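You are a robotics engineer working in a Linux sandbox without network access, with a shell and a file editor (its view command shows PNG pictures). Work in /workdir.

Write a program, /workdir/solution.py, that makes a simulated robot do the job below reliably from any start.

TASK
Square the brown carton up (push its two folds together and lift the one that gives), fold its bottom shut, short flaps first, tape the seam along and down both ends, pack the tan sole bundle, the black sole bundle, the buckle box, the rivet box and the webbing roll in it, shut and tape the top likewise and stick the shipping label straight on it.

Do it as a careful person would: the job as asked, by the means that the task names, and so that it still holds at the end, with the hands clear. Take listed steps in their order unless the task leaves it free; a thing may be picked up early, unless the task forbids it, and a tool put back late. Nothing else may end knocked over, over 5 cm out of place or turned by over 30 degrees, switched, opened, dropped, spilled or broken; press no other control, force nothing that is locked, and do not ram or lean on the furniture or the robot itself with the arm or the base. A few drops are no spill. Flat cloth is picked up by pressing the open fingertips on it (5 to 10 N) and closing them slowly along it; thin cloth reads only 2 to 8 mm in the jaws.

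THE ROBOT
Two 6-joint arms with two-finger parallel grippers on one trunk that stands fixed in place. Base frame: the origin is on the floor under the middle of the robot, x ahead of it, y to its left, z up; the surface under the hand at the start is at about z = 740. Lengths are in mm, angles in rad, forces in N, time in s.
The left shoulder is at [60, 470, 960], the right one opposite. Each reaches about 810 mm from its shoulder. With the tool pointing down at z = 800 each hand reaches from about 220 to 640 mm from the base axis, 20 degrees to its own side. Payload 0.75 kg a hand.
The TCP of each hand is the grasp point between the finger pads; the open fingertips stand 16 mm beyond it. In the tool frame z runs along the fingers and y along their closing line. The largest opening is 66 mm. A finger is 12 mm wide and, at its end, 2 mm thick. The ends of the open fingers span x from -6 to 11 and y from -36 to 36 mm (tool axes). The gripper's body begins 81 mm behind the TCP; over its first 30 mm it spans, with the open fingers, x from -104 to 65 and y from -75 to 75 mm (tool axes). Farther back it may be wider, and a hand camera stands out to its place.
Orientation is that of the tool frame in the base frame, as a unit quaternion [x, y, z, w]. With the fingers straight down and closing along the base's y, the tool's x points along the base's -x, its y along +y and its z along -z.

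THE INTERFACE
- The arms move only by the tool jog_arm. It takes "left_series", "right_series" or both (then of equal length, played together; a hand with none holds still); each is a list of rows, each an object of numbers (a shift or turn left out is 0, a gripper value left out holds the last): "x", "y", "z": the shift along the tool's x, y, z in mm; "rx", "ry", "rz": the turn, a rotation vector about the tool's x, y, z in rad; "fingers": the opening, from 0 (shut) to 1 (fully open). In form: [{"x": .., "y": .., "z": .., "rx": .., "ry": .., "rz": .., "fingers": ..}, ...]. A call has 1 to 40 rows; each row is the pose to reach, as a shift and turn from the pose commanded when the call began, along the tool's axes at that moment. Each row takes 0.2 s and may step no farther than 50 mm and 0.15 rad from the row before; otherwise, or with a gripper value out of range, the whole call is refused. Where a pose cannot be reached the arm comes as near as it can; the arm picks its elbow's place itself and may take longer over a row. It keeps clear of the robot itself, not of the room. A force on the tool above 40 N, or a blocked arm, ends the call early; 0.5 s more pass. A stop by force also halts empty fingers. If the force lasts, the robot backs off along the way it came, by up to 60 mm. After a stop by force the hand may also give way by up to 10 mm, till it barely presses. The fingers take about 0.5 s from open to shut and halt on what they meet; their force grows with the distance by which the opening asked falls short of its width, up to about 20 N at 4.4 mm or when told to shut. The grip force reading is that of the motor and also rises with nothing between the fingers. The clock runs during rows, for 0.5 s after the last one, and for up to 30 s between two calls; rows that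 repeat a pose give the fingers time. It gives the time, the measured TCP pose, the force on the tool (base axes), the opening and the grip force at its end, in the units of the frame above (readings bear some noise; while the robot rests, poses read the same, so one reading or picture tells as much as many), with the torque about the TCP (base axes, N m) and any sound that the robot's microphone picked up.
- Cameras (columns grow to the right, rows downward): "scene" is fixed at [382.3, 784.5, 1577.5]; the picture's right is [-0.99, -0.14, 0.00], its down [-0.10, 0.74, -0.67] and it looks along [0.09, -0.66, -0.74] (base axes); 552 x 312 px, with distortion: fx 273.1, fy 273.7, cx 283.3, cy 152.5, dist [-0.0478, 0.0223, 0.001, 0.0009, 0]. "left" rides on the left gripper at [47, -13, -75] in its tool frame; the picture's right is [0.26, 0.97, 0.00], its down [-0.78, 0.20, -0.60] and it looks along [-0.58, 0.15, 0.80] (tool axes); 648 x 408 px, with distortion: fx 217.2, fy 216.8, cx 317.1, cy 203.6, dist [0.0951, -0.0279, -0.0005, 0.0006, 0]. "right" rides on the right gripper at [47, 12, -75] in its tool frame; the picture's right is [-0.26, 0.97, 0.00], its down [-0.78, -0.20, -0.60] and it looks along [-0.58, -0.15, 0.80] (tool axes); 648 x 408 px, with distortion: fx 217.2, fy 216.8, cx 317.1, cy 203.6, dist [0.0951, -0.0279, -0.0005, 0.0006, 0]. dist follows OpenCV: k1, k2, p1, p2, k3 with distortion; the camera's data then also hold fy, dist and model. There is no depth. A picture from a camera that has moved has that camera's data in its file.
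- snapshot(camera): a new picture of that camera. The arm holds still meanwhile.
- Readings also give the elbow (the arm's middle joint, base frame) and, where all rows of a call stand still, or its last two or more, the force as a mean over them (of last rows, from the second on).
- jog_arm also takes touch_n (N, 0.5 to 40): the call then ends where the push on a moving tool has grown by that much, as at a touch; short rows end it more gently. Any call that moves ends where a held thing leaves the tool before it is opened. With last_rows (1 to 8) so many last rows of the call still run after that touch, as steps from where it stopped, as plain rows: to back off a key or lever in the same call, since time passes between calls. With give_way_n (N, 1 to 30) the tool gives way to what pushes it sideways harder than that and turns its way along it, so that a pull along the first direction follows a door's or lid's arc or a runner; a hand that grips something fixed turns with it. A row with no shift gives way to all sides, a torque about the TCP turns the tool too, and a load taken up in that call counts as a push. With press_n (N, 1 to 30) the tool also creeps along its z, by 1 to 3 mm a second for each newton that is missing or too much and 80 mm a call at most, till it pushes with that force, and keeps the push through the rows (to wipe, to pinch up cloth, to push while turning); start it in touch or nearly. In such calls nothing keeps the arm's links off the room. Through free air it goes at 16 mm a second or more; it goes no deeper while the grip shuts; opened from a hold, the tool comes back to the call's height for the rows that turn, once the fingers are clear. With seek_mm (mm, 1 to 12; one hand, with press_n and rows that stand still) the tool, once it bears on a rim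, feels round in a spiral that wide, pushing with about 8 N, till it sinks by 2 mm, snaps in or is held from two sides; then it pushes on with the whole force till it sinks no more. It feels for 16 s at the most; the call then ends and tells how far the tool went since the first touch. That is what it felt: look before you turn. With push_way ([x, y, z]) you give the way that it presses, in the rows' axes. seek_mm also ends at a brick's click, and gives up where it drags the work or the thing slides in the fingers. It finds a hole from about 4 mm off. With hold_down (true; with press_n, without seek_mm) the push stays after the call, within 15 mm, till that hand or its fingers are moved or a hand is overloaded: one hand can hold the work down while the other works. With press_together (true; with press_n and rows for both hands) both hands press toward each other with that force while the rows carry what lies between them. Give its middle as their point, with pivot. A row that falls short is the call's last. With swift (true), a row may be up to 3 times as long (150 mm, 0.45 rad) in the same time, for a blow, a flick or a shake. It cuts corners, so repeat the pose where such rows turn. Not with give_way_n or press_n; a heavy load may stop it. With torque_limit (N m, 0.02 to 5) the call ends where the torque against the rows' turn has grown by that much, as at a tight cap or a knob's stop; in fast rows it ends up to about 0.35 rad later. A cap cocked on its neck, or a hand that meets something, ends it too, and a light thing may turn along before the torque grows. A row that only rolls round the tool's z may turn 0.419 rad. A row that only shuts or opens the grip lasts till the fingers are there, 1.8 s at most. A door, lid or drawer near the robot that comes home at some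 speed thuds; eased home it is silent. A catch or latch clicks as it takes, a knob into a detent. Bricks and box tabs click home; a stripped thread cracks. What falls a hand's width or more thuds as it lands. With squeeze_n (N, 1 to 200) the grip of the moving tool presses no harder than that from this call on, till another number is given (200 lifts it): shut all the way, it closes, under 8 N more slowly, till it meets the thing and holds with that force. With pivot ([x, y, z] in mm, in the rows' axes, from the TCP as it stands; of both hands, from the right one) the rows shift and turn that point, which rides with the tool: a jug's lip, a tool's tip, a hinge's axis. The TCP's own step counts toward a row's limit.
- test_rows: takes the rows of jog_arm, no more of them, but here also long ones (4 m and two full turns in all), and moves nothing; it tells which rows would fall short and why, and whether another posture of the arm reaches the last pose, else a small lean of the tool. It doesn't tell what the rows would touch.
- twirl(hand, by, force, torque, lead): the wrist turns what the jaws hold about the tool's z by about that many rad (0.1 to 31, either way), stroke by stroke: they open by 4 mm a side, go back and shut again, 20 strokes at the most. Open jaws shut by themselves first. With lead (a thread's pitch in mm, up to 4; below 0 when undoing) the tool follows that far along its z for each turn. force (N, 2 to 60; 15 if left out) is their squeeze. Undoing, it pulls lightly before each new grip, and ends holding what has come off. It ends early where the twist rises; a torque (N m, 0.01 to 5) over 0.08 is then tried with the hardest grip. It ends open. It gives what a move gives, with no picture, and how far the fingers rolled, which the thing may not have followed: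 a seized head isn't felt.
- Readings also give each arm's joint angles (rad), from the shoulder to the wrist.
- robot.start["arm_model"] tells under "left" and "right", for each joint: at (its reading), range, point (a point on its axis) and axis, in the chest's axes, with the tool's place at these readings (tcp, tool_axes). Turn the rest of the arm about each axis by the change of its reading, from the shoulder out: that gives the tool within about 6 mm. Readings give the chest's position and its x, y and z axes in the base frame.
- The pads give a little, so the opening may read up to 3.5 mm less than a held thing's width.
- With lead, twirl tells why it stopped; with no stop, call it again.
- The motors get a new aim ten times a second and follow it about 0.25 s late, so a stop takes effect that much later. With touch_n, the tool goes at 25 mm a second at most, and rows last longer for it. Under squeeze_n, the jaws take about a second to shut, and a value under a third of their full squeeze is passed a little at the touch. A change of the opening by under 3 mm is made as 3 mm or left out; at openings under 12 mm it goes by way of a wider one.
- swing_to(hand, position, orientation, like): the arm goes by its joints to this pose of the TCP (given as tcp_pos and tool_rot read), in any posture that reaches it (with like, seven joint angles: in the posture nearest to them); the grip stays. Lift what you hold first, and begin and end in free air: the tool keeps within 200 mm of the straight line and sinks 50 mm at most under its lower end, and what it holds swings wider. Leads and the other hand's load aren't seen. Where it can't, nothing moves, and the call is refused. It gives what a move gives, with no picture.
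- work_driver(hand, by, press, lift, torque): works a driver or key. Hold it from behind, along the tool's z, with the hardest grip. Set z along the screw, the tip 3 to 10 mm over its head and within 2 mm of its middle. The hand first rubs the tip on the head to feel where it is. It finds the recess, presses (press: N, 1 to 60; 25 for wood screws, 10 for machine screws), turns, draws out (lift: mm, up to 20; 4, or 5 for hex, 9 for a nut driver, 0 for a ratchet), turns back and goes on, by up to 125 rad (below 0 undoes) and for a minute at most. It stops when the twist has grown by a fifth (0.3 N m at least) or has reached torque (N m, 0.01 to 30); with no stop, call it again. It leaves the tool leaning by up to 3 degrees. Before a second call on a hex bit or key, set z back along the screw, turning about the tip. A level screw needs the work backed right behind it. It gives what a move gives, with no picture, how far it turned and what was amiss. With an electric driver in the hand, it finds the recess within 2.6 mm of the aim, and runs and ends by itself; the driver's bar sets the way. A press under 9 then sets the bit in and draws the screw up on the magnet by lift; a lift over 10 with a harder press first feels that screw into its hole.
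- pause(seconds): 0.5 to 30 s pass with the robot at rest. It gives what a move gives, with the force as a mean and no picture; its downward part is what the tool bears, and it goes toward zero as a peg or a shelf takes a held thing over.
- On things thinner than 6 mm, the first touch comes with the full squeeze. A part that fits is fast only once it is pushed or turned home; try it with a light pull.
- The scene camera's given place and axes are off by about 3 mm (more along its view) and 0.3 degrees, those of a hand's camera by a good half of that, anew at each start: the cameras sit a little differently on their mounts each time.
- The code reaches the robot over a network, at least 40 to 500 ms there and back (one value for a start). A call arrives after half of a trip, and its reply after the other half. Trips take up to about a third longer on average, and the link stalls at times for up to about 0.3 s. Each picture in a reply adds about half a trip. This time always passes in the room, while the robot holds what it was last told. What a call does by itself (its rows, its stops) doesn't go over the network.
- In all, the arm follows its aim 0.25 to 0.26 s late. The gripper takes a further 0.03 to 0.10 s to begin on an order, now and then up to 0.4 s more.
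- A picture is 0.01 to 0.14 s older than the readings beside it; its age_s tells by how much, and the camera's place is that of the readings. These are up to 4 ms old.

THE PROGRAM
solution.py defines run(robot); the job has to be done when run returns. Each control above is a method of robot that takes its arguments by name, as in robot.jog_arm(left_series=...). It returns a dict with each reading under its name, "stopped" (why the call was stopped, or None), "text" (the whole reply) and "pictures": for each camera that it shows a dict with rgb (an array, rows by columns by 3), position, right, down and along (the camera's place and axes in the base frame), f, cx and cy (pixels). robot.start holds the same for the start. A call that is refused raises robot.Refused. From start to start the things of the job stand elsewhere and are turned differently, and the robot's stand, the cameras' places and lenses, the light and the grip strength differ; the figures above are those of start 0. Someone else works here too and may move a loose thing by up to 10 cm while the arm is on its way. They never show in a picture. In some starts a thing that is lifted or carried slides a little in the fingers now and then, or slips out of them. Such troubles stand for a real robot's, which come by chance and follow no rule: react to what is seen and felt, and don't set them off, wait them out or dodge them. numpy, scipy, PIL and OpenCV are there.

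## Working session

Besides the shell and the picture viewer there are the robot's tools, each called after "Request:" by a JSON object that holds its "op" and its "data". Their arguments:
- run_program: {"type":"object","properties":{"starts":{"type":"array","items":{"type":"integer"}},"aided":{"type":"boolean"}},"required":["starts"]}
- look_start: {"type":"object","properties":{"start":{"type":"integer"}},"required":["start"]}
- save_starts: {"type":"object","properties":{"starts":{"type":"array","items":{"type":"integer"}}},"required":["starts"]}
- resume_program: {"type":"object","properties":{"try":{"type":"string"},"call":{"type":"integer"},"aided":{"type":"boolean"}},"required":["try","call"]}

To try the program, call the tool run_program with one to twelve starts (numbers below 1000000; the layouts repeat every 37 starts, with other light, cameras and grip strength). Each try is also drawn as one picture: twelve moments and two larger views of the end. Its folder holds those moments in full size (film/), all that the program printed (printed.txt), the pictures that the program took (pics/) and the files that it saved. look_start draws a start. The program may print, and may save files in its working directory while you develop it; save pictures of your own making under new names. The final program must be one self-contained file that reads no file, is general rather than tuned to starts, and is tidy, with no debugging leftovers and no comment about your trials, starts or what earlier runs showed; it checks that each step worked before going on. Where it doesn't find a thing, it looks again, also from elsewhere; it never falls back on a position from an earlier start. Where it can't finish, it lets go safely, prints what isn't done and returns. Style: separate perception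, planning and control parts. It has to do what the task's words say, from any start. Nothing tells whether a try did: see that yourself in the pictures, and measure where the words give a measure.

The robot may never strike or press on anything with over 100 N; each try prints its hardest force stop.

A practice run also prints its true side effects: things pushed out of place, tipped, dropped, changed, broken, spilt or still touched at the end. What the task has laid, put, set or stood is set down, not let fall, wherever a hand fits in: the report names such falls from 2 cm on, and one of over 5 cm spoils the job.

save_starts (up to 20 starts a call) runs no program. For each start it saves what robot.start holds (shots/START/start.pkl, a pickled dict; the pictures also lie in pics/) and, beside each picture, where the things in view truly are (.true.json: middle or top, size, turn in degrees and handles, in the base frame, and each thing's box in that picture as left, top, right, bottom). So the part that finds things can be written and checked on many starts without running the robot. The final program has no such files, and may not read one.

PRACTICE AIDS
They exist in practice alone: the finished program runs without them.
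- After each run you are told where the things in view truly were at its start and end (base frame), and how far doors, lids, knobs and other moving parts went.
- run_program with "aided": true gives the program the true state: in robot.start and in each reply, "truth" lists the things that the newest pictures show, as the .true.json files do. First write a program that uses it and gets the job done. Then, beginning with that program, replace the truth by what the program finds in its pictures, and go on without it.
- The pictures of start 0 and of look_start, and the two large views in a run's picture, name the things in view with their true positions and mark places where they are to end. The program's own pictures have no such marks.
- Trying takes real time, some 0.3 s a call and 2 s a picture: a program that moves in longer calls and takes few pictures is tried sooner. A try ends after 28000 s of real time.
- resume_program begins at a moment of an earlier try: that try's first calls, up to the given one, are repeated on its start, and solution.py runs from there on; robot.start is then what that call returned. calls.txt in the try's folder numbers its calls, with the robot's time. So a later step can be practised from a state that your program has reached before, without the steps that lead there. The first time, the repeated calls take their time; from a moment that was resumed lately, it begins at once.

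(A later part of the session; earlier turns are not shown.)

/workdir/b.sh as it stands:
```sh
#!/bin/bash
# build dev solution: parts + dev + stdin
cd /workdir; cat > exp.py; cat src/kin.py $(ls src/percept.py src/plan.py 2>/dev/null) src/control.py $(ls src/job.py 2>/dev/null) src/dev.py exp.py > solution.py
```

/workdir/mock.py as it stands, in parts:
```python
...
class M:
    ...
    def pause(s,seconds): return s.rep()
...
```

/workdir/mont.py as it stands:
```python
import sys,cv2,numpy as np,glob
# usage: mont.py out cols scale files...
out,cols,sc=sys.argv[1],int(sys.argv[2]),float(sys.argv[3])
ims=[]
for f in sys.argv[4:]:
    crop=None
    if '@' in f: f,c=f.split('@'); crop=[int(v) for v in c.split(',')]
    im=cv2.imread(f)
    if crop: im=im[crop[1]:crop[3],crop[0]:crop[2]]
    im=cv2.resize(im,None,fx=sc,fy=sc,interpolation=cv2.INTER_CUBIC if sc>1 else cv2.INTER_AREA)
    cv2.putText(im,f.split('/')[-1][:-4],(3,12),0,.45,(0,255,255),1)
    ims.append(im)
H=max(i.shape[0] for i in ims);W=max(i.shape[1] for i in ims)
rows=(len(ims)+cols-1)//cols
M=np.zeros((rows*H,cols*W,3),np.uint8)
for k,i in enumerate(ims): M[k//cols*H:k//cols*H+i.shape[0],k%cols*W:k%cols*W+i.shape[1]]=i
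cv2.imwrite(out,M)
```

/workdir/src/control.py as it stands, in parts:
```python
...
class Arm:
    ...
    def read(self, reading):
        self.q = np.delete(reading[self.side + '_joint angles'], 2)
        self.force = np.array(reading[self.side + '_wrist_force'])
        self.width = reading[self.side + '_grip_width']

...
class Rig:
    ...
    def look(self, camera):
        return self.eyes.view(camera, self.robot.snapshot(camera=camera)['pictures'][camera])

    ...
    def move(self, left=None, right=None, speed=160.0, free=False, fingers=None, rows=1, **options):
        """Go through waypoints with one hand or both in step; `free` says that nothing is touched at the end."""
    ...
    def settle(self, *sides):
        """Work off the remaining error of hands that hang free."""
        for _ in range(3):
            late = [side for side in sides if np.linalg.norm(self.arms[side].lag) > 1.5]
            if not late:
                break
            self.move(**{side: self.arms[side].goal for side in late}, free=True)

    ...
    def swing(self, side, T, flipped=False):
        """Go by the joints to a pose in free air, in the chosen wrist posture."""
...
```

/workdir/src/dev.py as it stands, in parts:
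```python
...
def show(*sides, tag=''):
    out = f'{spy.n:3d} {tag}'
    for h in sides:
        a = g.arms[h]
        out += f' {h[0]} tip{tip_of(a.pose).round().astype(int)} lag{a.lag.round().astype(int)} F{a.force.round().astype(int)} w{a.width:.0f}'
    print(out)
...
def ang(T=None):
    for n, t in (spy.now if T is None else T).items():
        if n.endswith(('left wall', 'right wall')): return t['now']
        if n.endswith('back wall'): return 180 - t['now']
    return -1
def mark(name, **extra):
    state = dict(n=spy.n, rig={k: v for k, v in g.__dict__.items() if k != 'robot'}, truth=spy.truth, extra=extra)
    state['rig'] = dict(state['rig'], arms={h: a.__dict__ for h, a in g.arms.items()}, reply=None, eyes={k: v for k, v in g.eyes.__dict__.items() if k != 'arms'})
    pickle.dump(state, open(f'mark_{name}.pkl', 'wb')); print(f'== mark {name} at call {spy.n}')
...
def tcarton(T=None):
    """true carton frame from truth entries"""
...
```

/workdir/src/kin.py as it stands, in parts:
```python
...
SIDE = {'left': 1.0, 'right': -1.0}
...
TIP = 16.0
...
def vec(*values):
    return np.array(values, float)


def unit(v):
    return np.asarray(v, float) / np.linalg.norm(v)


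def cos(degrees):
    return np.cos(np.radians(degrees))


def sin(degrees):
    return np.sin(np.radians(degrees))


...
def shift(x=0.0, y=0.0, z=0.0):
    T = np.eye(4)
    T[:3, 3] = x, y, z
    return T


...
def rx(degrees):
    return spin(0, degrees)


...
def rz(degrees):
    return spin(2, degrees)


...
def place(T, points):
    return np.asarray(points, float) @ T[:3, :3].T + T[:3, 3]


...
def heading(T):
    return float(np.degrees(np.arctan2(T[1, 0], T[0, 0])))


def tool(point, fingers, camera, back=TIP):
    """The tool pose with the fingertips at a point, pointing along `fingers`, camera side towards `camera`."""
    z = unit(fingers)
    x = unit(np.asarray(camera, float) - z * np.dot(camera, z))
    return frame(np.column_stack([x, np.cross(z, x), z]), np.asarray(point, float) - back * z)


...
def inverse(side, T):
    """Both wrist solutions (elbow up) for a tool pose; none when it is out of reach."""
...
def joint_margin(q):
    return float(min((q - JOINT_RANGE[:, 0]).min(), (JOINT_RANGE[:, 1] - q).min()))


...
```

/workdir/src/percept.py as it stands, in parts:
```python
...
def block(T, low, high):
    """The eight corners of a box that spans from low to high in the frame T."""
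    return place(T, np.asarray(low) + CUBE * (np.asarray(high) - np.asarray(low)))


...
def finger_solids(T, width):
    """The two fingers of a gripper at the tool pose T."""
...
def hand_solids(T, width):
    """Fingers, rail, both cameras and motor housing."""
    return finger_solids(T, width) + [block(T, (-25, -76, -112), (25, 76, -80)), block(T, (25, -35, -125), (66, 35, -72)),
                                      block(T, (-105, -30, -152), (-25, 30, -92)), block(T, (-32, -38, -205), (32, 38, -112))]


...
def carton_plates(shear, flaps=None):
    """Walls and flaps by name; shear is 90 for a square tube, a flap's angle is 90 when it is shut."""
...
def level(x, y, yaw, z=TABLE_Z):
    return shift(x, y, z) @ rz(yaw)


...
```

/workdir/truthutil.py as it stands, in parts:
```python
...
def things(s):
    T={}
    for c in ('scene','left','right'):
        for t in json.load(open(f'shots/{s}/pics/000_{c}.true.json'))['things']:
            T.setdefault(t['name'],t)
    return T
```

Request:
{"op": "resume_program", "data": {"try": "runs/018_start1", "call": 25, "aided": true}}

```text
start 1: the program ran to its end; ended at 159 s after 86 calls; force stops 0; side effects: none; picture: runs/026_start1/film.png
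truly, at the start (base frame, mm): tan sole bundle middle [405.0, -250.0, 768.0], turned -87.0 degrees; brown carton inside top [395.0, 100.0, 823.0], turned -90.0 degrees; black sole bundle middle [405.0, -340.0, 768.0], turned -87.0 degrees; buckle box middle [560.0, -242.0, 767.0], turned -94.0 degrees; rivet box middle [560.0, -320.0, 765.0], turned -94.0 degrees; webbing roll middle [545.0, -403.0, 761.0], turned -90.0 degrees; shipping label middle [525.0, 460.0, 824.0], turned -90.0 degrees; brown carton right bottom flap middle [353.0, -90.0, 745.0], turned to -0.0 degrees (shut 90.0, open 0.0); brown carton back bottom flap middle [349.0, -60.0, 751.0], turned to 0.0 degrees (shut 90.0, open 0.0); brown carton back wall middle [440.0, -60.0, 751.0], turned to 178.0 degrees (shut 90.0, open 0.0); sample board middle [470.0, -325.0, 744.0], turned -90.0 degrees; brown carton left bottom flap middle [353.0, 130.0, 748.0], turned to 0.0 degrees (shut 90.0, open 0.0); brown carton front bottom flap middle [349.0, 100.0, 742.0], turned to 0.0 degrees (shut 90.0, open 0.0); brown carton back top flap middle [531.0, -60.0, 751.0], turned to 0.0 degrees (shut 90.0, open 0.0); brown carton left wall middle [440.0, 130.0, 748.0], turned to 2.0 degrees (shut 90.0, open 0.0); brown carton left top flap middle [527.0, 130.0, 748.0], turned to 0.0 degrees (shut 90.0, open 0.0)
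truly, at the end (base frame, mm): brown carton middle [450.0, 90.0, 742.0], turned -89.0 degrees; tan sole bundle middle [404.0, -263.0, 768.0], turned -93.0 degrees; brown carton inside top [405.0, 89.0, 823.0], turned -89.0 degrees; black sole bundle middle [405.0, -340.0, 768.0], turned -87.0 degrees; buckle box middle [560.0, -242.0, 767.0], turned -94.0 degrees; rivet box middle [560.0, -320.0, 765.0], turned -94.0 degrees; webbing roll middle [545.0, -403.0, 761.0], turned -90.0 degrees; shipping label middle [525.0, 460.0, 824.0], turned -90.0 degrees; brown carton left wall middle [449.0, 120.0, 748.0], turned to 2.0 degrees (shut 90.0, open 0.0); brown carton left bottom flap middle [362.0, 118.0, 748.0], turned to 0.0 degrees (shut 90.0, open 0.0); brown carton right wall middle [454.0, -101.0, 745.0], turned to 2.0 degrees (shut 90.0, open 0.0); brown carton right bottom flap middle [366.0, -102.0, 745.0], turned to -0.0 degrees (shut 90.0, open 0.0); brown carton front bottom flap middle [359.0, 88.0, 742.0], turned to 0.0 degrees (shut 90.0, open 0.0); sample board middle [470.0, -325.0, 744.0], turned -90.0 degrees; brown carton back wall middle [453.0, -70.0, 751.0], turned to 178.0 degrees (shut 90.0, open 0.0); brown carton left top flap middle [537.0, 121.0, 748.0], turned to 0.0 degrees (shut 90.0, open 0.0)
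truly, parts that move: brown carton right bottom flap turns from 90 (shut) to 0 (open) degrees: -0 at the start, -0 to -0 on the way, -0 at the end; brown carton back bottom flap turns from 90 (shut) to 0 (open) degrees: 0 at the start, 0 to 0 on the way, 0 at the end; brown carton back wall turns from 90 (shut) to 0 (open) degrees: 178 at the start, 174.9 to 178 on the way, 178 at the end; brown carton left bottom flap turns from 90 (shut) to 0 (open) degrees: 0 at the start, 0 to 0 on the way, 0 at the end; brown carton front bottom flap turns from 90 (shut) to 0 (open) degrees: 0 at the start, 0 to 0 on the way, 0 at the end; brown carton back top flap turns from 90 (shut) to 0 (open) degrees: 0 at the start, 0 to 0 on the way, 0 at the end; brown carton left wall turns from 90 (shut) to 0 (open) degrees: 2 at the start, 2 to 5.1 on the way, 2 at the end; brown carton left top flap turns from 90 (shut) to 0 (open) degrees: 0 at the start, 0 to 0 on the way, 0 at the end
[439.9 100.  740. ] [440.6 101.1 740. ]
1 66 15 3 66 15 h [2.1 3.5] [2.0, 2.0, 2.0, 2.0, 2.0, 2.0] z 742.4 F [-1. 23.  2.] [  3. -21.  -2.]
1 66 15 8 66 15 h [2. 9.] [2.3, 4.4] z 740.4 F [-2. 12.  2.] [  1. -10.  -3.]
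1 66 15 3 0 15 h [3.2 4.7] [2.0, 2.0, 2.0, 2.0, 5.1] z 740.5 F [-2. 18.  3.] [  0. -18.  -2.]
3 66 15 3 66 15 h [3.9 5.1] [2.0, 2.0, 2.0, 2.0, 2.0, 2.0] z 742.5 F [-3. 24.  3.] [  2. -22.  -2.]
3 66 15 9.5 66 15 h [ 3.7 11.3] [2.0, 2.0, 2.0, 2.0, 5.0] z 740.6 F [-2. 19.  4.] [  2. -17.  -2.]
1 66 15 3 0 10 h [1.4 3.4] [2.0, 2.0, 2.0, 2.0, 2.0, 4.9] z 740.0 F [-1. 20.  6.] [  3. -19.  -2.]
2.0
```

```bash
cd /workdir
cat > src/plan.py <<'E'


# ======================================================================
# Planning: clearances and hand poses
# ======================================================================

def skin(solid, spacing):
    """Points on the edges and diagonals of a convex solid."""
    pairs = [(a, b) for a in range(len(solid)) for b in range(a)]
    return np.concatenate([np.linspace(solid[a], solid[b], int(np.linalg.norm(solid[a] - solid[b]) / spacing) + 2)
                           for a, b in pairs])


def thinned(points, cell):
    return points[np.unique(np.round(points / cell), axis=0, return_index=True)[1]]


FINGER_SKIN = thinned(skin(finger_solids(np.eye(4), 0)[0], 4.0), 5.0)
BODY_SKIN = thinned(np.concatenate([skin(solid, 9.0) for solid in hand_solids(np.eye(4), 0)[2:]]), 10.0)


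def hand_points(T, width, tips=0.0):
    """Points all over a hand, leaving out the last `tips` mm of the fingers."""
    finger = FINGER_SKIN[FINGER_SKIN[:, 2] <= TIP - tips] + vec(0, width / 2, 0)
    return place(T, np.concatenate([finger, finger * vec(1, -1, 1), BODY_SKIN]))


def gap(points, boxes):
    """The least distance from some points to some boxes; below zero inside."""
    least = np.inf
    for box in boxes:
        edges = box[[4, 2, 1]] - box[0]
        size = np.linalg.norm(edges, axis=1)
        beyond = np.abs((points - box.mean(axis=0)) @ (edges / size[:, None]).T) - size / 2
        least = min(least, (np.linalg.norm(np.maximum(beyond, 0), axis=1) + np.minimum(beyond.max(axis=1), 0)).min())
    return least


def hook(side, point, tilt, swivel=0.0, lean=0.0, width=66.0):
    """In the carton's frame: the hand whose outer finger lays its pad's edge against the fold on that side."""
    s = SIDE[side]
    T = rx(-s * lean) @ rz(s * swivel) @ tool((0, 0, 0), (0, -s * sin(tilt), -cos(tilt)), (-1, 0, 0))
    return shift(*point) @ T @ shift(y=-s * width / 2)
E
cat > t2.py <<'E'
import numpy as np
ns={}
exec(''.join(open(f'src/{n}.py').read() for n in('kin','percept','plan')),ns); globals().update(ns)
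print(len(FINGER_SKIN),len(BODY_SKIN))
T=hook('left',(0,0,0),15); print(T.round(2), place(T,[(0,33,16),(0,-33,16)]))
C=level(440,100,0); gun=[block(level(454,310,0),(-153,-62,9),(153,62,67))]
for sw in (-90,-70,-45,0,45,70,90):
  for t in (5,15,25):
    row=[]
    for lean in (0,15,30,45):
        T=hook('left',(-20,112+6*abs(sin(sw)),2+6*sin(lean)*abs(sin(sw))),t,sw,lean); P=hand_points(T,66,10)
        amax=next((a-2 for a in range(4,140,2) if gap(P,carton_plates(a).values())<2),140)
        W=place(C,P); low=W[W[:,2]<812]
        q=inverse('left',C@T)
        row.append(f'{amax:3d} y{low[:,1].max()-210:4.0f} z{W[:,2].min()-740:3.0f} m{max([joint_margin(a) for a in q]+[-1]):.1f}')
    print(sw,t,' | '.join(row))
E
python3 t2.py
```

```text
434 711
[[ -1.     0.     0.     0.  ]
 [  0.     0.97  -0.26 -27.73]
 [  0.    -0.26  -0.97  24.  ]
 [  0.     0.     0.     1.  ]] [[  0.           0.           0.        ]
 [  0.         -63.75110454  17.08205698]]
-90 5  44 y  36 z 12 m0.6 |  60 y  95 z 10 m0.7 |  76 y 122 z  8 m0.7 |  90 y 158 z  4 m0.6
-90 15  44 y  38 z 11 m0.5 |  60 y  94 z  9 m0.6 |  76 y 121 z  7 m0.6 |  90 y 163 z  4 m0.5
-90 25  32 y  38 z 10 m0.4 |  58 y  94 z  8 m0.5 |  74 y 121 z  5 m0.5 |  88 y 165 z  3 m0.4
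-70 5  22 y  45 z 12 m0.6 |  42 y  93 z 10 m0.7 |  60 y 122 z  7 m0.7 |  76 y 154 z  3 m0.6
-70 15  40 y  52 z 11 m0.6 |  60 y  98 z  9 m0.6 |  76 y 131 z  6 m0.6 |  90 y 157 z  2 m0.5
-70 25  48 y  58 z 10 m0.5 |  64 y 104 z  7 m0.5 |  80 y 133 z  4 m0.5 |  94 y 161 z  1 m0.4
-45 5  10 y  49 z 12 m0.6 |  28 y  71 z 10 m0.7 |  46 y 108 z  7 m0.7 |  62 y 146 z  3 m0.6
-45 15  24 y  61 z 11 m0.6 |  42 y  90 z  8 m0.6 |  58 y 127 z  5 m0.6 |  74 y 154 z  1 m0.5
-45 25  36 y  80 z 10 m0.5 |  54 y 104 z  7 m0.6 |  70 y 148 z  3 m0.5 |  84 y 190 z -0 m0.4
0 5   8 y  35 z 12 m0.6 |  22 y  57 z 11 m0.6 |  38 y 103 z  8 m0.6 |  54 y 128 z  6 m0.6
0 15  18 y  50 z 11 m0.6 |  32 y  92 z  9 m0.6 |  48 y 123 z  7 m0.6 |  64 y 134 z  3 m0.5
0 25  28 y  82 z 10 m0.6 |  44 y 111 z  7 m0.6 |  58 y 132 z  5 m0.6 |  74 y 198 z -6 m0.4
45 5  10 y  39 z 12 m0.6 |  28 y  61 z 11 m0.6 |  44 y 133 z  8 m0.6 |  60 y 183 z  6 m0.6
45 15  22 y  51 z 11 m0.6 |  40 y  90 z  9 m0.7 |  56 y 155 z  7 m0.7 |  72 y 194 z  4 m0.6
45 25  34 y  80 z 10 m0.7 |  52 y 133 z  8 m0.7 |  68 y 183 z  5 m0.6 |  82 y 201 z  1 m0.5
70 5  18 y  33 z 12 m0.6 |  38 y  53 z 11 m0.6 |  56 y 162 z  9 m0.6 |  72 y 199 z  7 m0.6
70 15  30 y  39 z 11 m0.6 |  54 y  73 z 10 m0.7 |  72 y 172 z  8 m0.7 |  86 y 203 z  4 m0.6
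70 25  18 y  58 z 10 m0.7 |  60 y 143 z  8 m0.7 |  80 y 185 z  7 m0.7 |  94 y 207 z -4 m0.6
90 5  28 y  24 z 12 m0.6 |  58 y  43 z 12 m0.6 |  76 y 166 z 10 m0.6 |  90 y 204 z  8 m0.6
90 15  20 y  24 z 11 m0.6 |  54 y  43 z 11 m0.7 |  74 y 168 z  9 m0.7 |  88 y 209 z  6 m0.6
90 25   8 y  33 z 10 m0.6 |  48 y  52 z  9 m0.4 |  70 y 167 z  8 m0.7 |  86 y 209 z  2 m0.6
```

```bash
cd /workdir; ./b.sh <<'E'
RESUME=('018_start1','cal')
def main():
    C=level(*S['flat'])@shift(y=80)
    hl,hr,x=2,9,-10
    def PL(y,z,sw=0,lean=0): return C@hook('left',(x,y+6*abs(sin(sw))*cos(lean),z+4*sin(lean)),15,sw,lean)
    def PR(y,z,t=15): return C@hook('right',(x,y,z),t)
    g.move(PL(122,100),PR(-282,100),fingers=66,free=True)
    g.move(PL(119,22),PR(-280,24),free=True); g.settle('left','right')
    g.move(PL(117,hl),PR(-278,hr),speed=20,free=True); g.settle('left','right')
    g.move(PL(110,hl),PR(-270,hr),speed=10,rows=4,push={'left':(0,-8,0),'right':(0,8,0)}); show('left','right')
    def at(a,f,sw=-90,out=0,**k):
        d=vec(0,220+160*cos(a),-160*sin(a)); d=C[:3,:3]@unit(d)*f
        dy=-min(170,160*(1-cos(a))+np.interp(a,(12,40),(0,10)))
        g.move(PL(110+dy+3.5*sin(a),hl,sw,np.interp(a,(12,40,90,120),(0,5,50,72))),
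               PR(dy-110-160*cos(a)-out,hr+160*(sin(a)-sin(2))-np.interp(a,(20,70),(0,15)),np.interp(a,(20,70),(15,30))),speed=40,push={'left':-d*(1,1,0),'right':d},**k)
        show('left','right',tag=f'{a} {f} ang {ang()} z {tcarton()[2,3]:.0f}')
    at(4,12,0,rows=3); at(6,15,0,rows=3); at(10,16,0,rows=3); 
    if ang()<4: return
    at(12,16,-30); at(14,16,-60); at(16,16); g.look('left'); mark('a16',C=C)
    for a in (22,30,40,50,60,70,80,90):
        at(a,15)
        if ang()<a/2: return
    box(); mark('a90',C=C); g.look('scene')
    for f in (12,8,4,0): at(90,f,rows=3)
    for o in (20,45,70,100): at(90,0,out=o)
    spy.pause(seconds=5); box(); g.look('scene')
E
python3 mock.py 1 2>&1| grep -i -E -A3 "trouble|row|error"
```

```text
(no output)
```

Request:
{"op": "resume_program", "data": {"try": "runs/018_start1", "call": 25, "aided": true}}

```text
start 1: the program ran to its end; ended at 90 s after 30 calls; force stops 0; side effects: carton left is still touched; picture: runs/027_start1/film.png
truly, at the start (base frame, mm): tan sole bundle middle [405.0, -250.0, 768.0], turned -87.0 degrees; brown carton inside top [395.0, 100.0, 823.0], turned -90.0 degrees; black sole bundle middle [405.0, -340.0, 768.0], turned -87.0 degrees; buckle box middle [560.0, -242.0, 767.0], turned -94.0 degrees; rivet box middle [560.0, -320.0, 765.0], turned -94.0 degrees; webbing roll middle [545.0, -403.0, 761.0], turned -90.0 degrees; shipping label middle [525.0, 460.0, 824.0], turned -90.0 degrees; brown carton right bottom flap middle [353.0, -90.0, 745.0], turned to -0.0 degrees (shut 90.0, open 0.0); brown carton back bottom flap middle [349.0, -60.0, 751.0], turned to 0.0 degrees (shut 90.0, open 0.0); brown carton back wall middle [440.0, -60.0, 751.0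], turned to 178.0 degrees (shut 90.0, open 0.0); sample board middle [470.0, -325.0, 744.0], turned -90.0 degrees; brown carton left bottom flap middle [353.0, 130.0, 748.0], turned to 0.0 degrees (shut 90.0, open 0.0); brown carton front bottom flap middle [349.0, 100.0, 742.0], turned to 0.0 degrees (shut 90.0, open 0.0); brown carton back top flap middle [531.0, -60.0, 751.0], turned to 0.0 degrees (shut 90.0, open 0.0); brown carton left wall middle [440.0, 130.0, 748.0], turned to 2.0 degrees (shut 90.0, open 0.0); brown carton left top flap middle [527.0, 130.0, 748.0], turned to 0.0 degrees (shut 90.0, open 0.0)
truly, at the end (base frame, mm): brown carton middle [440.0, -69.0, 742.0], turned -89.0 degrees; tan sole bundle middle [405.0, -250.0, 768.0], turned -87.0 degrees; brown carton inside top [396.0, -70.0, 823.0], turned -89.0 degrees; black sole bundle middle [405.0, -340.0, 768.0], turned -87.0 degrees; rivet box middle [560.0, -320.0, 765.0], turned -94.0 degrees; webbing roll middle [545.0, -403.0, 761.0], turned -90.0 degrees; shipping label middle [525.0, 460.0, 824.0], turned -90.0 degrees; brown carton left wall middle [439.0, -8.0, 807.0], turned to 51.3 degrees (shut 90.0, open 0.0); brown carton left bottom flap middle [352.0, -9.0, 807.0], turned to -0.0 degrees (shut 90.0, open 0.0); brown carton back wall middle [442.0, -169.0, 870.0], turned to 128.7 degrees (shut 90.0, open 0.0); brown carton right wall middle [443.0, -231.0, 805.0], turned to 51.3 degrees (shut 90.0, open 0.0); brown carton back bottom flap middle [351.0, -170.0, 870.0], turned to 0.0 degrees (shut 90.0, open 0.0); brown carton right bottom flap middle [356.0, -232.0, 805.0], turned to -0.0 degrees (shut 90.0, open 0.0); brown carton front bottom flap middle [349.0, -71.0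, 742.0], turned to 0.0 degrees (shut 90.0, open 0.0); brown carton back top flap middle [533.0, -167.0, 870.0], turned to 0.0 degrees (shut 90.0, open 0.0); brown carton left top flap middle [527.0, -6.0, 807.0], turned to 0.0 degrees (shut 90.0, open 0.0)
truly, parts that move: brown carton right bottom flap turns from 90 (shut) to 0 (open) degrees: -0 at the start, -0 to -0 on the way, -0 at the end; brown carton back bottom flap turns from 90 (shut) to 0 (open) degrees: 0 at the start, 0 to 0 on the way, 0 at the end; brown carton back wall turns from 90 (shut) to 0 (open) degrees: 178 at the start, 77.9 to 178 on the way, 128.7 at the end; brown carton left bottom flap turns from 90 (shut) to 0 (open) degrees: 0 at the start, 0 to 0 on the way, -0 at the end; brown carton front bottom flap turns from 90 (shut) to 0 (open) degrees: 0 at the start, 0 to 0 on the way, 0 at the end; brown carton back top flap turns from 90 (shut) to 0 (open) degrees: 0 at the start, 0 to 0 on the way, 0 at the end; brown carton left wall turns from 90 (shut) to 0 (open) degrees: 2 at the start, 2 to 102.1 on the way, 51.3 at the end; brown carton left top flap turns from 90 (shut) to 0 (open) degrees: 0 at the start, 0 to 0 on the way, 0 at the end
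 -2] w66
 34 14 16 ang 12.3 z 741 l tip[405 195 751] lag[2 0 0] F[-2 15  0] w66 r tip[ 429 -134  787] lag[-2  4 -4] F[  0 -14  -1] w66
 35 16 16 ang 14.0 z 740 l tip[401 211 750] lag[3 0 0] F[-5 17  1] w66 r tip[ 428 -134  791] lag[-3  5 -5] F[ -1 -13  -2] w66
== mark a16 at call 36
 37 22 15 ang 20.6 z 740 l tip[401 205 750] lag[ 2  2 -1] F[-4 16  0] w66 r tip[ 428 -135  809] lag[-3  6 -2] F[ 5 -9  0] w66
 38 30 15 ang 28.7 z 740 l tip[401 194 750] lag[ 2  2 -1] F[-4 17  0] w66 r tip[ 428 -138  831] lag[-2  6  0] F[ 4 -8  3] w66
 39 40 15 ang 39.0 z 740 l tip[403 177 750] lag[ 5  4 -1] F[-4 17  1] w66 r tip[ 429 -141  856] lag[-2  7  3] F[ 2 -8  6] w66
 40 50 15 ang 49.1 z 741 l tip[406 160 751] lag[ 7  6 -1] F[ 5 11 -3] w66 r tip[ 429 -140  876] lag[-2  9  6] F[ 2 -9  8] w66
 41 60 15 ang 61.1 z 742 l tip[405 138 751] lag[ 6  5 -1] F[ 2 15  1] w66 r tip[ 429 -138  897] lag[-2 11 12] F[ 1 -7 13] w66
 42 70 15 ang 73.6 z 743 l tip[405 112 752] lag[6 3 1] F[ 1 14  3] w66 r tip[ 428 -136  913] lag[-2 15 17] F[ 3 -4 15] w66
 43 80 15 ang 87.6 z 745 l tip[403  81 755] lag[ 4 -2  3] F[-3  8  0] w66 r tip[ 427 -133  920] lag[-3 17 17] F[-1 -3 12] w65
 44 90 15 ang 101.8 z 747 l tip[395  46 755] lag[-4 -9  5] F[-3  8  2] w66 r tip[ 424 -131  919] lag[-6 19 14] F[-2 -3  7] w66
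 44  box: bbf=0 btf=0 bw=78 lbf=0 ltf=0 lw=102 rbf=-0 rw=102 ([391.0, -78.0, 830.0], -90.0)
== mark a90 at call 44
 46 90 12 ang 102.1 z 747 l tip[394  45 755] lag[ -5 -11   5] F[-4  6  2] w66 r tip[ 424 -132  919] lag[-6 18 14] F[-2  0  8] w65
 47 90 8 ang 101.6 z 746 l tip[393  45 754] lag[ -6 -10   3] F[-3  3  1] w66 r tip[ 425 -132  919] lag[-6 18 14] F[-3 -1  9] w65
 48 90 4 ang 99.7 z 744 l tip[392  47 751] lag[-6 -8  1] F[-3  2  1] w66 r tip[ 424 -134  918] lag[-6 16 14] F[-4  1  8] w65
 49 90 0 ang 95.9 z 740 l tip[394  50 751] lag[-5 -5  1] F[-4  1  2] w66 r tip[ 429 -141  920] lag[-1 10 15] F[-3  0  8] w65
 50 90 0 ang 88.2 z 740 l tip[394  50 752] lag[-4 -5  1] F[-4  2  2] w66 r tip[ 430 -163  920] lag[-1  8 15] F[-1  1 12] w65
 51 90 0 ang 74.7 z 740 l tip[396  50 752] lag[-3 -5  1] F[-1  1  2] w66 r tip[ 435 -195  914] lag[5 0 9] F[ 1 -1  8] w66
 52 90 0 ang 64.4 z 740 l tip[397  51 752] lag[-2 -4  1] F[-2  2  3] w66 r tip[ 431 -220  904] lag[ 1  0 -1] F[ 5  1 -2] w66
 53 90 0 ang 51.4 z 740 l tip[398  51 752] lag[-1 -4  1] F[-2  1  3] w66 r tip[ 432 -249  904] lag[ 1  1 -1] F[5 2 0] w66
 54  box: bbf=0 btf=0 bw=129 fbf=0 lbf=-0 lw=51 rbf=-0 rw=51 ([396.0, -70.0, 823.0], -89.0)
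```

```bash
cd /workdir
ls runs/027_start1/film; python3 mont.py v/a.png 2 1.2 runs/027_start1/film/04* runs/027_start1/film/06* runs/027_start1/film/08* runs/027_start1/film/11*
```

```text
00_44s.png
01_44s.png
02_50s.png
03_55s.png
04_62s.png
05_67s.png
06_73s.png
07_78s.png
08_84s.png
09_90s.png
10_90s.png
11_90s.png
```

View /workdir/v/a.png

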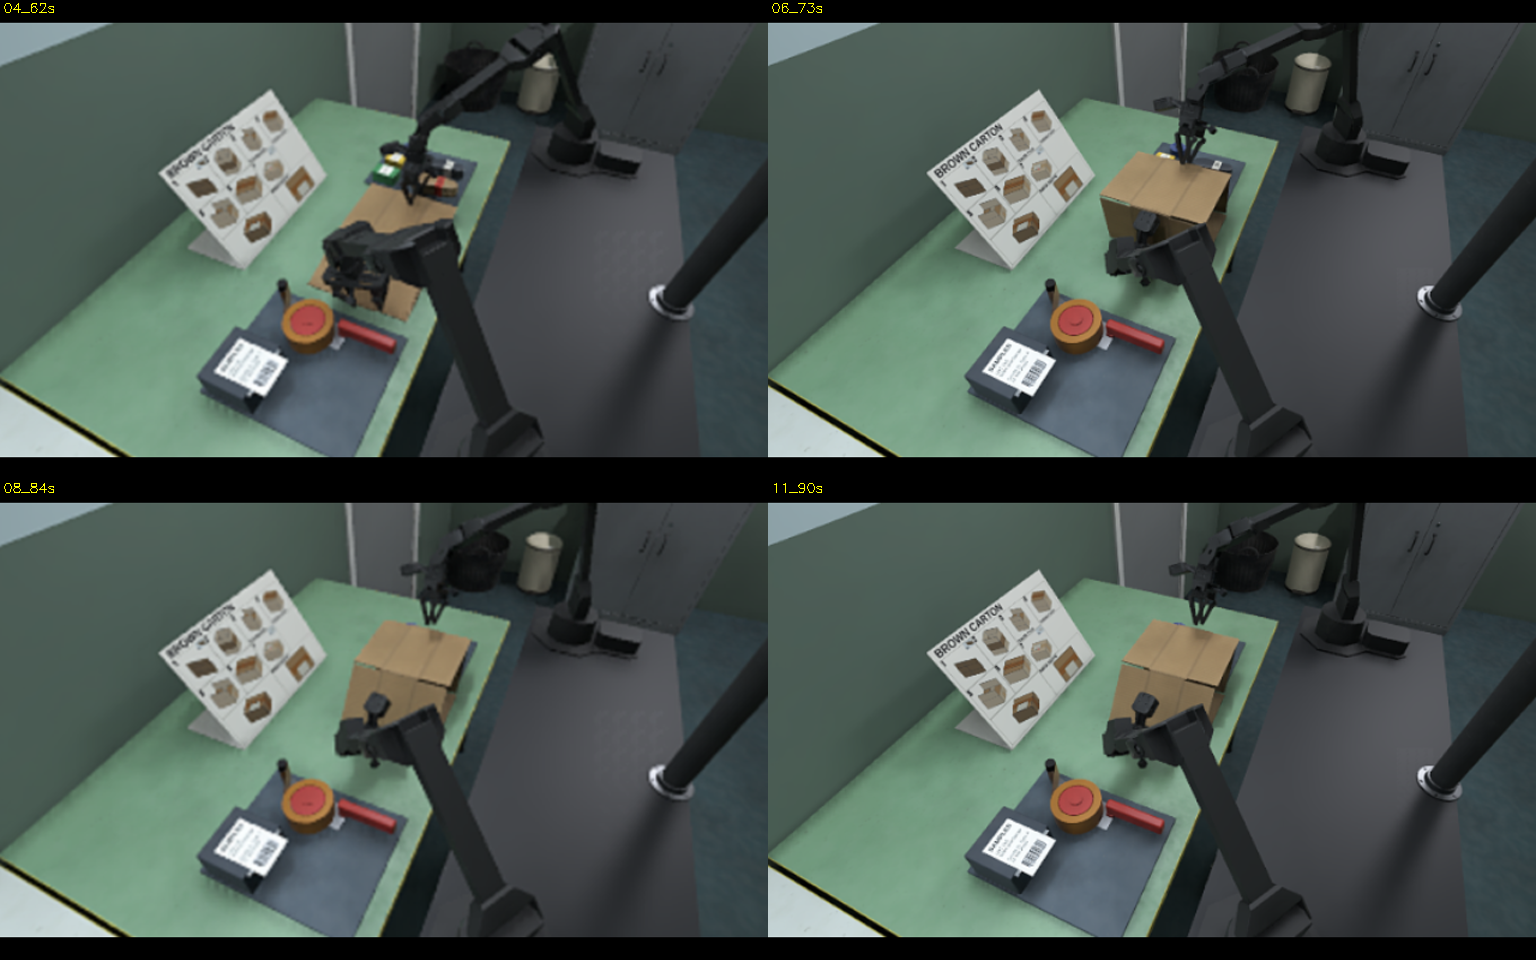

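```bash
cd /workdir; ./b.sh <<'E'
RESUME=('027_start1','a90')
def main():
    g.look('scene'); C=tcarton(); C=level(*C[:2,3],heading(C)); x=-10
    def PR(a,t,out=0,dz=0):
        return C@hook('right',(x,-110-160*cos(a)-3-out,7+160*sin(a)-66*sin(t)+dz),t)
    def at(a,t,v,h=0,out=0,dz=0,**k):
        g.move(right=PR(a,t,out,dz),speed=40,push={'right':(0,h,-v)},**k); T=tcarton()
        show('right',tag=f'{a} ang {ang()} C {T[:3,3].round()}')
    at(104,22,14,4); at(110,15,14,3)
    g.move(left=[shift(y=40,z=10)@L.goal,shift(y=130,z=60)@L.goal],push={'left':(0,0,0)}); show('left',tag=f'{ang()}')
    for a in (120,130): at(a,12,10,2)
    for a,v in ((120,8),(110,6),(100,4),(90,2),(80,0),(70,0),(60,0)): at(a,12,v)
    at(60,12,0,out=10,dz=50); spy.pause(seconds=10); print('rest',ang()); spy.pause(seconds=30); print('rest',ang()); g.look('scene')
    a0=ang()
    def top(a,dz=0): return C@tool((0,-110-160*cos(a)+30,7+160*sin(a)+dz),(0,0,-1),(0,-1,0))
    g.move(right=top(a0,40),free=True); g.settle('right')
    for amax,hold in ((130,20),(140,1)):
        a0=ang(); C=tcarton(); C=level(*C[:2,3],heading(C))
        g.move(right=top(a0,10)); g.move(right=top(a0),speed=20,push={'right':(0,0,-12)}); show('right',tag=f'{ang()}')
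        for a in np.linspace(a0,amax,5)[1:]:
            g.move(right=top(a),speed=50,push={'right':(0,3,-14)}); show('right',tag=f'{a:.0f} ang {ang()} C {tcarton()[:3,3].round()}')
        spy.pause(seconds=hold); print('held',ang())
        g.move(right=[top(a) for a in np.linspace(amax,85,6)[1:]],speed=50,push={'right':(0,0,0)}); print(ang())
        g.move(right=top(85,40)); spy.pause(seconds=5); print('rest',ang())
    g.look('scene'); mark('sq')
E
python3 mock.py 1 2>&1| grep -i -E -A3 "trouble|row|error"
```

```text
TROUBLE the right arm cannot reach [429.  41. 904.] [918] at(104,22,14,4); at(110,15,14,3)
```

Request:
{"op": "resume_program", "data": {"try": "runs/027_start1", "call": 44, "aided": true}}

```text
start 1: the program ran to its end; ended at 189 s after 35 calls; force stops 0; side effects: none; picture: runs/028_start1/film.png
truly, at the start (base frame, mm): tan sole bundle middle [405.0, -250.0, 768.0], turned -87.0 degrees; brown carton inside top [395.0, 100.0, 823.0], turned -90.0 degrees; black sole bundle middle [405.0, -340.0, 768.0], turned -87.0 degrees; buckle box middle [560.0, -242.0, 767.0], turned -94.0 degrees; rivet box middle [560.0, -320.0, 765.0], turned -94.0 degrees; webbing roll middle [545.0, -403.0, 761.0], turned -90.0 degrees; shipping label middle [525.0, 460.0, 824.0], turned -90.0 degrees; brown carton right bottom flap middle [353.0, -90.0, 745.0], turned to -0.0 degrees (shut 90.0, open 0.0); brown carton back bottom flap middle [349.0, -60.0, 751.0], turned to 0.0 degrees (shut 90.0, open 0.0); brown carton back wall middle [440.0, -60.0, 751.0], turned to 178.0 degrees (shut 90.0, open 0.0); sample board middle [470.0, -325.0, 744.0], turned -90.0 degrees; brown carton left bottom flap middle [353.0, 130.0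, 748.0], turned to 0.0 degrees (shut 90.0, open 0.0); brown carton front bottom flap middle [349.0, 100.0, 742.0], turned to 0.0 degrees (shut 90.0, open 0.0); brown carton back top flap middle [531.0, -60.0, 751.0], turned to 0.0 degrees (shut 90.0, open 0.0); brown carton left wall middle [440.0, 130.0, 748.0], turned to 2.0 degrees (shut 90.0, open 0.0); brown carton left top flap middle [527.0, 130.0, 748.0], turned to 0.0 degrees (shut 90.0, open 0.0)
truly, at the end (base frame, mm): brown carton middle [433.0, 6.0, 742.0], turned -86.0 degrees; brown carton inside top [389.0, 3.0, 823.0], turned -86.0 degrees; black sole bundle middle [405.0, -351.0, 768.0], turned -87.0 degrees; shipping label middle [525.0, 460.0, 824.0], turned -90.0 degrees; brown carton back wall middle [440.0, -93.0, 871.0], turned to 128.3 degrees (shut 90.0, open 0.0); brown carton back bottom flap middle [349.0, -100.0, 871.0], turned to 0.1 degrees (shut 90.0, open 0.0); brown carton back top flap middle [531.0, -86.0, 871.0], turned to 0.1 degrees (shut 90.0, open 0.0); brown carton left wall middle [429.0, 68.0, 808.0], turned to 51.7 degrees (shut 90.0, open 0.0); red tape gun middle [453.0, 311.0, 778.0], turned 0.0 degrees; brown carton left bottom flap middle [341.0, 61.0, 808.0], turned to -0.2 degrees (shut 90.0, open 0.0); brown carton right bottom flap middle [358.0, -161.0, 805.0], turned to 0.3 degrees (shut 90.0, open 0.0); brown carton left top flap middle [516.0, 74.0, 808.0], turned to -0.2 degrees (shut 90.0, open 0.0); brown carton front bottom flap middle [342.0, -1.0, 742.0], turned to 0.6 degrees (shut 90.0, open 0.0); brown carton front top flap middle [524.0, 12.0, 742.0], turned to 0.4 degrees (shut 90.0, open 0.0); tape and label board middle [460.0, 385.0, 744.0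], turned -90.0 degrees; label feeder middle [551.0, 460.0, 786.0], turned -90.0 degrees
truly, parts that move: brown carton right bottom flap turns from 90 (shut) to 0 (open) degrees: -0 at the start, -0 to 0.3 on the way, 0.3 at the end; brown carton back bottom flap turns from 90 (shut) to 0 (open) degrees: 0 at the start, 0 to 0.1 on the way, 0.1 at the end; brown carton back wall turns from 90 (shut) to 0 (open) degrees: 178 at the start, 45 to 178 on the way, 128.3 at the end; brown carton left bottom flap turns from 90 (shut) to 0 (open) degrees: 0 at the start, -0.2 to 0 on the way, -0.2 at the end; brown carton front bottom flap turns from 90 (shut) to 0 (open) degrees: 0 at the start, 0 to 0.6 on the way, 0.6 at the end; brown carton back top flap turns from 90 (shut) to 0 (open) degrees: 0 at the start, 0 to 0.1 on the way, 0.1 at the end; brown carton left wall turns from 90 (shut) to 0 (open) degrees: 2 at the start, 2 to 135 on the way, 51.7 at the end; brown carton left top flap turns from 90 (shut) to 0 (open) degrees: 0 at the start, -0.2 to 0 on the way, -0.2 at the end
 46 104 ang 110.3 C [443. -76. 749.] r tip[ 429 -112  911] lag[ 3  4 21] F[ -9 -10  28] w65
 47 110 ang 127.3 C [ 445. -103.  756.] r tip[ 433 -103  893] lag[ 7 -3  4] F[-2 -7 17] w66
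 48 124.7 l tip[400 186 808] lag[ 1  1 -3] F[ 4 -1 -3] w66
 49 120 ang 132.4 C [ 433. -104.  740.] r tip[422 -73 869] lag[ -4   0 -10] F[-4 -5  1] w66
 50 130 ang 135.0 C [437. -89. 740.] r tip[426 -53 863] lag[ 0 -2  0] F[-5 -9 12] w66
 51 120 ang 132.8 C [ 432. -104.  740.] r tip[422 -73 868] lag[ -4   1 -11] F[4 6 0] w66
 52 110 ang 123.1 C [ 433. -104.  740.] r tip[421 -94 883] lag[-5  5 -7] F[3 6 1] w66
 53 100 ang 112.9 C [ 433. -104.  740.] r tip[ 422 -119  898] lag[-4  7  1] F[3 6 5] w66
 54 90 ang 103.1 C [ 434. -103.  740.] r tip[ 423 -145  907] lag[-3  9  7] F[1 4 6] w66
 55 80 ang 93.6 C [ 434. -103.  740.] r tip[ 423 -170  910] lag[-3 11 13] F[-1  3 10] w66
 56 70 ang 80.3 C [ 442. -100.  740.] r tip[ 430 -205  908] lag[ 3  4 18] F[-1 -1 15] w66
 57 60 ang 59.2 C [442. -74. 740.] r tip[ 431 -233  887] lag[4 0 8] F[1 0 3] w66
 58 60 ang 58.7 C [442. -74. 740.] r tip[ 427 -242  927] lag[ 0  1 -2] F[-1  1 -2] w66
rest 58.7
rest 58.7
 67 52.5 r tip[ 438 -245  874] lag[ -4  -8 -10] F[1 0 4] w66
 68 77 ang 51.69999999999999 C [440. -61. 740.] r tip[ 433 -191  889] lag[ -8   0 -13] F[-5 -3  0] w66
 69 94 ang 51.69999999999999 C [440. -61. 740.] r tip[ 434 -142  892] lag[ -8   0 -14] F[-5 -4  0] w66
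 70 112 ang 51.69999999999999 C [440. -61. 740.] r tip[434 -95 880] lag[ -8  -1 -15] F[-4 -6 -1] w66
 71 130 ang 41.5 C [438. -11. 740.] r tip[435 -53 855] lag[ -7  -2 -15] F[-6 -8  0] w66
held 41.0
51.5
rest 51.5
 77 46.1 r tip[ 445 -197  862] lag[ -3  -8 -10] F[1 0 3] w66
 78 74 ang 51.69999999999999 C [433.   6. 740.] r tip[ 437 -135  886] lag[ -8   0 -15] F[-5 -5  0] w66
 79 96 ang 51.69999999999999 C [433.   6. 740.] r tip[433 -75 890] lag[ -8  -1 -16] F[-6 -6  0] w66
TROUBLE the right arm cannot reach [438. -32. 910.] [930] g.move(right=top(a),speed=50,push={'right':(0,3,-14)}); show('right',tag=f'{a:.0f} ang {ang()} C {tcarton()[:3,3].round()}')
```

```bash
cd /workdir; cat runs/028_start1/printed.txt | head -30
```

```text
 46 104 ang 110.3 C [443. -76. 749.] r tip[ 429 -112  911] lag[ 3  4 21] F[ -9 -10  28] w65
 47 110 ang 127.3 C [ 445. -103.  756.] r tip[ 433 -103  893] lag[ 7 -3  4] F[-2 -7 17] w66
 48 124.7 l tip[400 186 808] lag[ 1  1 -3] F[ 4 -1 -3] w66
 49 120 ang 132.4 C [ 433. -104.  740.] r tip[422 -73 869] lag[ -4   0 -10] F[-4 -5  1] w66
 50 130 ang 135.0 C [437. -89. 740.] r tip[426 -53 863] lag[ 0 -2  0] F[-5 -9 12] w66
 51 120 ang 132.8 C [ 432. -104.  740.] r tip[422 -73 868] lag[ -4   1 -11] F[4 6 0] w66
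 52 110 ang 123.1 C [ 433. -104.  740.] r tip[421 -94 883] lag[-5  5 -7] F[3 6 1] w66
 53 100 ang 112.9 C [ 433. -104.  740.] r tip[ 422 -119  898] lag[-4  7  1] F[3 6 5] w66
 54 90 ang 103.1 C [ 434. -103.  740.] r tip[ 423 -145  907] lag[-3  9  7] F[1 4 6] w66
 55 80 ang 93.6 C [ 434. -103.  740.] r tip[ 423 -170  910] lag[-3 11 13] F[-1  3 10] w66
 56 70 ang 80.3 C [ 442. -100.  740.] r tip[ 430 -205  908] lag[ 3  4 18] F[-1 -1 15] w66
 57 60 ang 59.2 C [442. -74. 740.] r tip[ 431 -233  887] lag[4 0 8] F[1 0 3] w66
 58 60 ang 58.7 C [442. -74. 740.] r tip[ 427 -242  927] lag[ 0  1 -2] F[-1  1 -2] w66
rest 58.7
rest 58.7
 67 52.5 r tip[ 438 -245  874] lag[ -4  -8 -10] F[1 0 4] w66
 68 77 ang 51.69999999999999 C [440. -61. 740.] r tip[ 433 -191  889] lag[ -8   0 -13] F[-5 -3  0] w66
 69 94 ang 51.69999999999999 C [440. -61. 740.] r tip[ 434 -142  892] lag[ -8   0 -14] F[-5 -4  0] w66
 70 112 ang 51.69999999999999 C [440. -61. 740.] r tip[434 -95 880] lag[ -8  -1 -15] F[-4 -6 -1] w66
 71 130 ang 41.5 C [438. -11. 740.] r tip[435 -53 855] lag[ -7  -2 -15] F[-6 -8  0] w66
held 41.0
51.5
rest 51.5
 77 46.1 r tip[ 445 -197  862] lag[ -3  -8 -10] F[1 0 3] w66
 78 74 ang 51.69999999999999 C [433.   6. 740.] r tip[ 437 -135  886] lag[ -8   0 -15] F[-5 -5  0] w66
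 79 96 ang 51.69999999999999 C [433.   6. 740.] r tip[433 -75 890] lag[ -8  -1 -16] F[-6 -6  0] w66
TROUBLE the right arm cannot reach [438. -32. 910.] [930] g.move(right=top(a),speed=50,push={'right':(0,3,-14)}); show('right',tag=f'{a:.0f} ang {ang()} C {tcarton()[:3,3].round()}')
```

```bash
cd /workdir
cat truthutil.py | head -30; python3 - <<'E'
import truthutil as t, numpy as np
for s in range(37):
    T=t.things(s)
    def c(n,k='centre'):
        if n not in T: return '      -       '
        v=T[n]; p=v.get('centre',v.get('top')); return f"{p[0]:4.0f},{p[1]:4.0f},{v.get('yaw',0):4.0f}"
    print(f'{s:2d}',' | '.join(c(n) for n in('brown carton inside','sample board','tape and label board','red tape gun','shipping label')))
E
```

```text
import json,glob,pickle
def things(s):
    T={}
    for c in ('scene','left','right'):
        for t in json.load(open(f'shots/{s}/pics/000_{c}.true.json'))['things']:
            T.setdefault(t['name'],t)
    return T
 0  362, 150, -94 |       -        |       -        |  455, 356,  -2 |  532, 503, -92
 1  395, 100, -90 |  470,-325, -90 |       -        |       -        |  525, 460, -90
 2  388,  87, -83 |  469,-318, -88 |       -        |  438, 310,  -4 |  519, 455, -94
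 3  408,  59, -99 |       -        |       -        |       -        |  525, 410, -90
 4  450,  99, -88 |  524,-302, -88 |       -        |  494, 308,  -2 |  571, 454, -92
 5  401,  59,-106 |  479,-373,-103 |       -        |       -        |  525, 410, -90
 6  337,  33, -21 |  453,-313, -94 |       -        |       -        |  494, 457, -92
 7  368, 152, -92 |       -        |       -        |  454, 360,   0 |  525, 510, -90
 8  387,  96, -97 |       -        |       -        |  507, 312,  -1 |  582, 460, -91
 9  455, 167,-100 |       -        |  460, 435, -90 |  454, 360,   0 |  525, 510, -90
10  373,  99, -87 |       -        |       -        |       -        |  516, 463, -87
11  319,  96, -93 |  446,-312, -94 |       -        |       -        |  490, 457, -91
12  363,  58, -92 |  458,-388, -69 |       -        |       -        |  493, 410, -88
13  381,  64, -93 |  468,-360, -82 |       -        |  455, 262,  -2 |  532, 409, -92
14  398, 200, -91 |       -        |       -        |  473, 408,  -2 |  550, 555, -92
15  388,  94, -83 |  429,-315, -81 |       -        |       -        |  495, 457, -90
16  426, 141, -82 |       -        |       -        |  504, 360,   0 |  575, 510, -90
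17  438,  63, -96 |       -        |       -        |  493, 257,   1 |  561, 408, -89
18  461, 152,-100 |       -        |       -        |  553, 361,   0 |  625, 510, -90
19  325,   5, -91 |  415,-399, -86 |       -        |  411, 206,  -1 |  485, 354, -91
20  333,  46, -87 |       -        |       -        |  427, 262,  -2 |  503, 410, -92
21  344, 131, -94 |  500,-303, -81 |       -        |       -        |  526, 506, -89
22  439,  65, -96 |  463,-383,  -7 |       -        |       -        |  575, 410, -90
23  422, 157, -85 |  470,-274, -90 |       -        |  454, 360,   0 |  525, 510, -90
24  409,  24, -87 |  544,-371, -86 |       -        |  504, 260,   0 |  575, 410, -90
25  383,  83, -74 |  463,-314, -86 |       -        |       -        |  521, 457, -91
26  415,  86, -80 |       -        |       -        |  504, 310,   0 |  575, 460, -90
27  427,  95, -93 |  533,-327, -98 |       -        |       -        |  595, 449, -96
28  395, 150, -90 |       -        |  457, 431, -86 |  455, 356,   4 |  517, 510, -86
29  341, 111, -89 |  485,-292, -89 |       -        |       -        |  525, 460, -90
30  366,   6, -86 |  464,-415, -94 |       -        |  454, 210,   0 |  525, 360, -90
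31  322, -31, -89 |       -        |       -        |  419, 209,   2 |  486, 360, -88
32  395,   0, -90 |  470,-425, -90 |       -        |  454, 210,   0 |  525, 360, -90
33  354, 138, -96 |       -        |       -        |  490, 360,   5 |  549, 515, -85
34  384,  49, -91 |  451,-354, -90 |       -        |  417, 257,  -2 |  493, 405, -92
35  443,  19, -96 |  472,-401, -88 |       -        |       -        |  525, 360, -90
36  395, 100, -90 |       -        |       -        |  457, 312,  -5 |  541, 454, -95
```

```bash
cd /workdir
./b.sh <<'E'
RESUME=('018_start1','cal')
def main():
    for k,(p,d,c) in enumerate([((560,330,850),(0.2,0,-1),(1,0,0)),((600,330,830),(0.3,-0.3,-1),(0,1,0)),((560,300,850),(0.1,0,-1),(0,-1,0)),((430,300,850),(0,0,-1),(0,1,0))]):
        g.swing('left',tool(p,d,c)); g.settle('left'); g.look('left')
E
python3 mock.py 1 2>&1| grep -i -E -A3 "trouble|row|error"; ls v | head -50
```

```text
a.png
b.png
cal_016_start1.pkl
```

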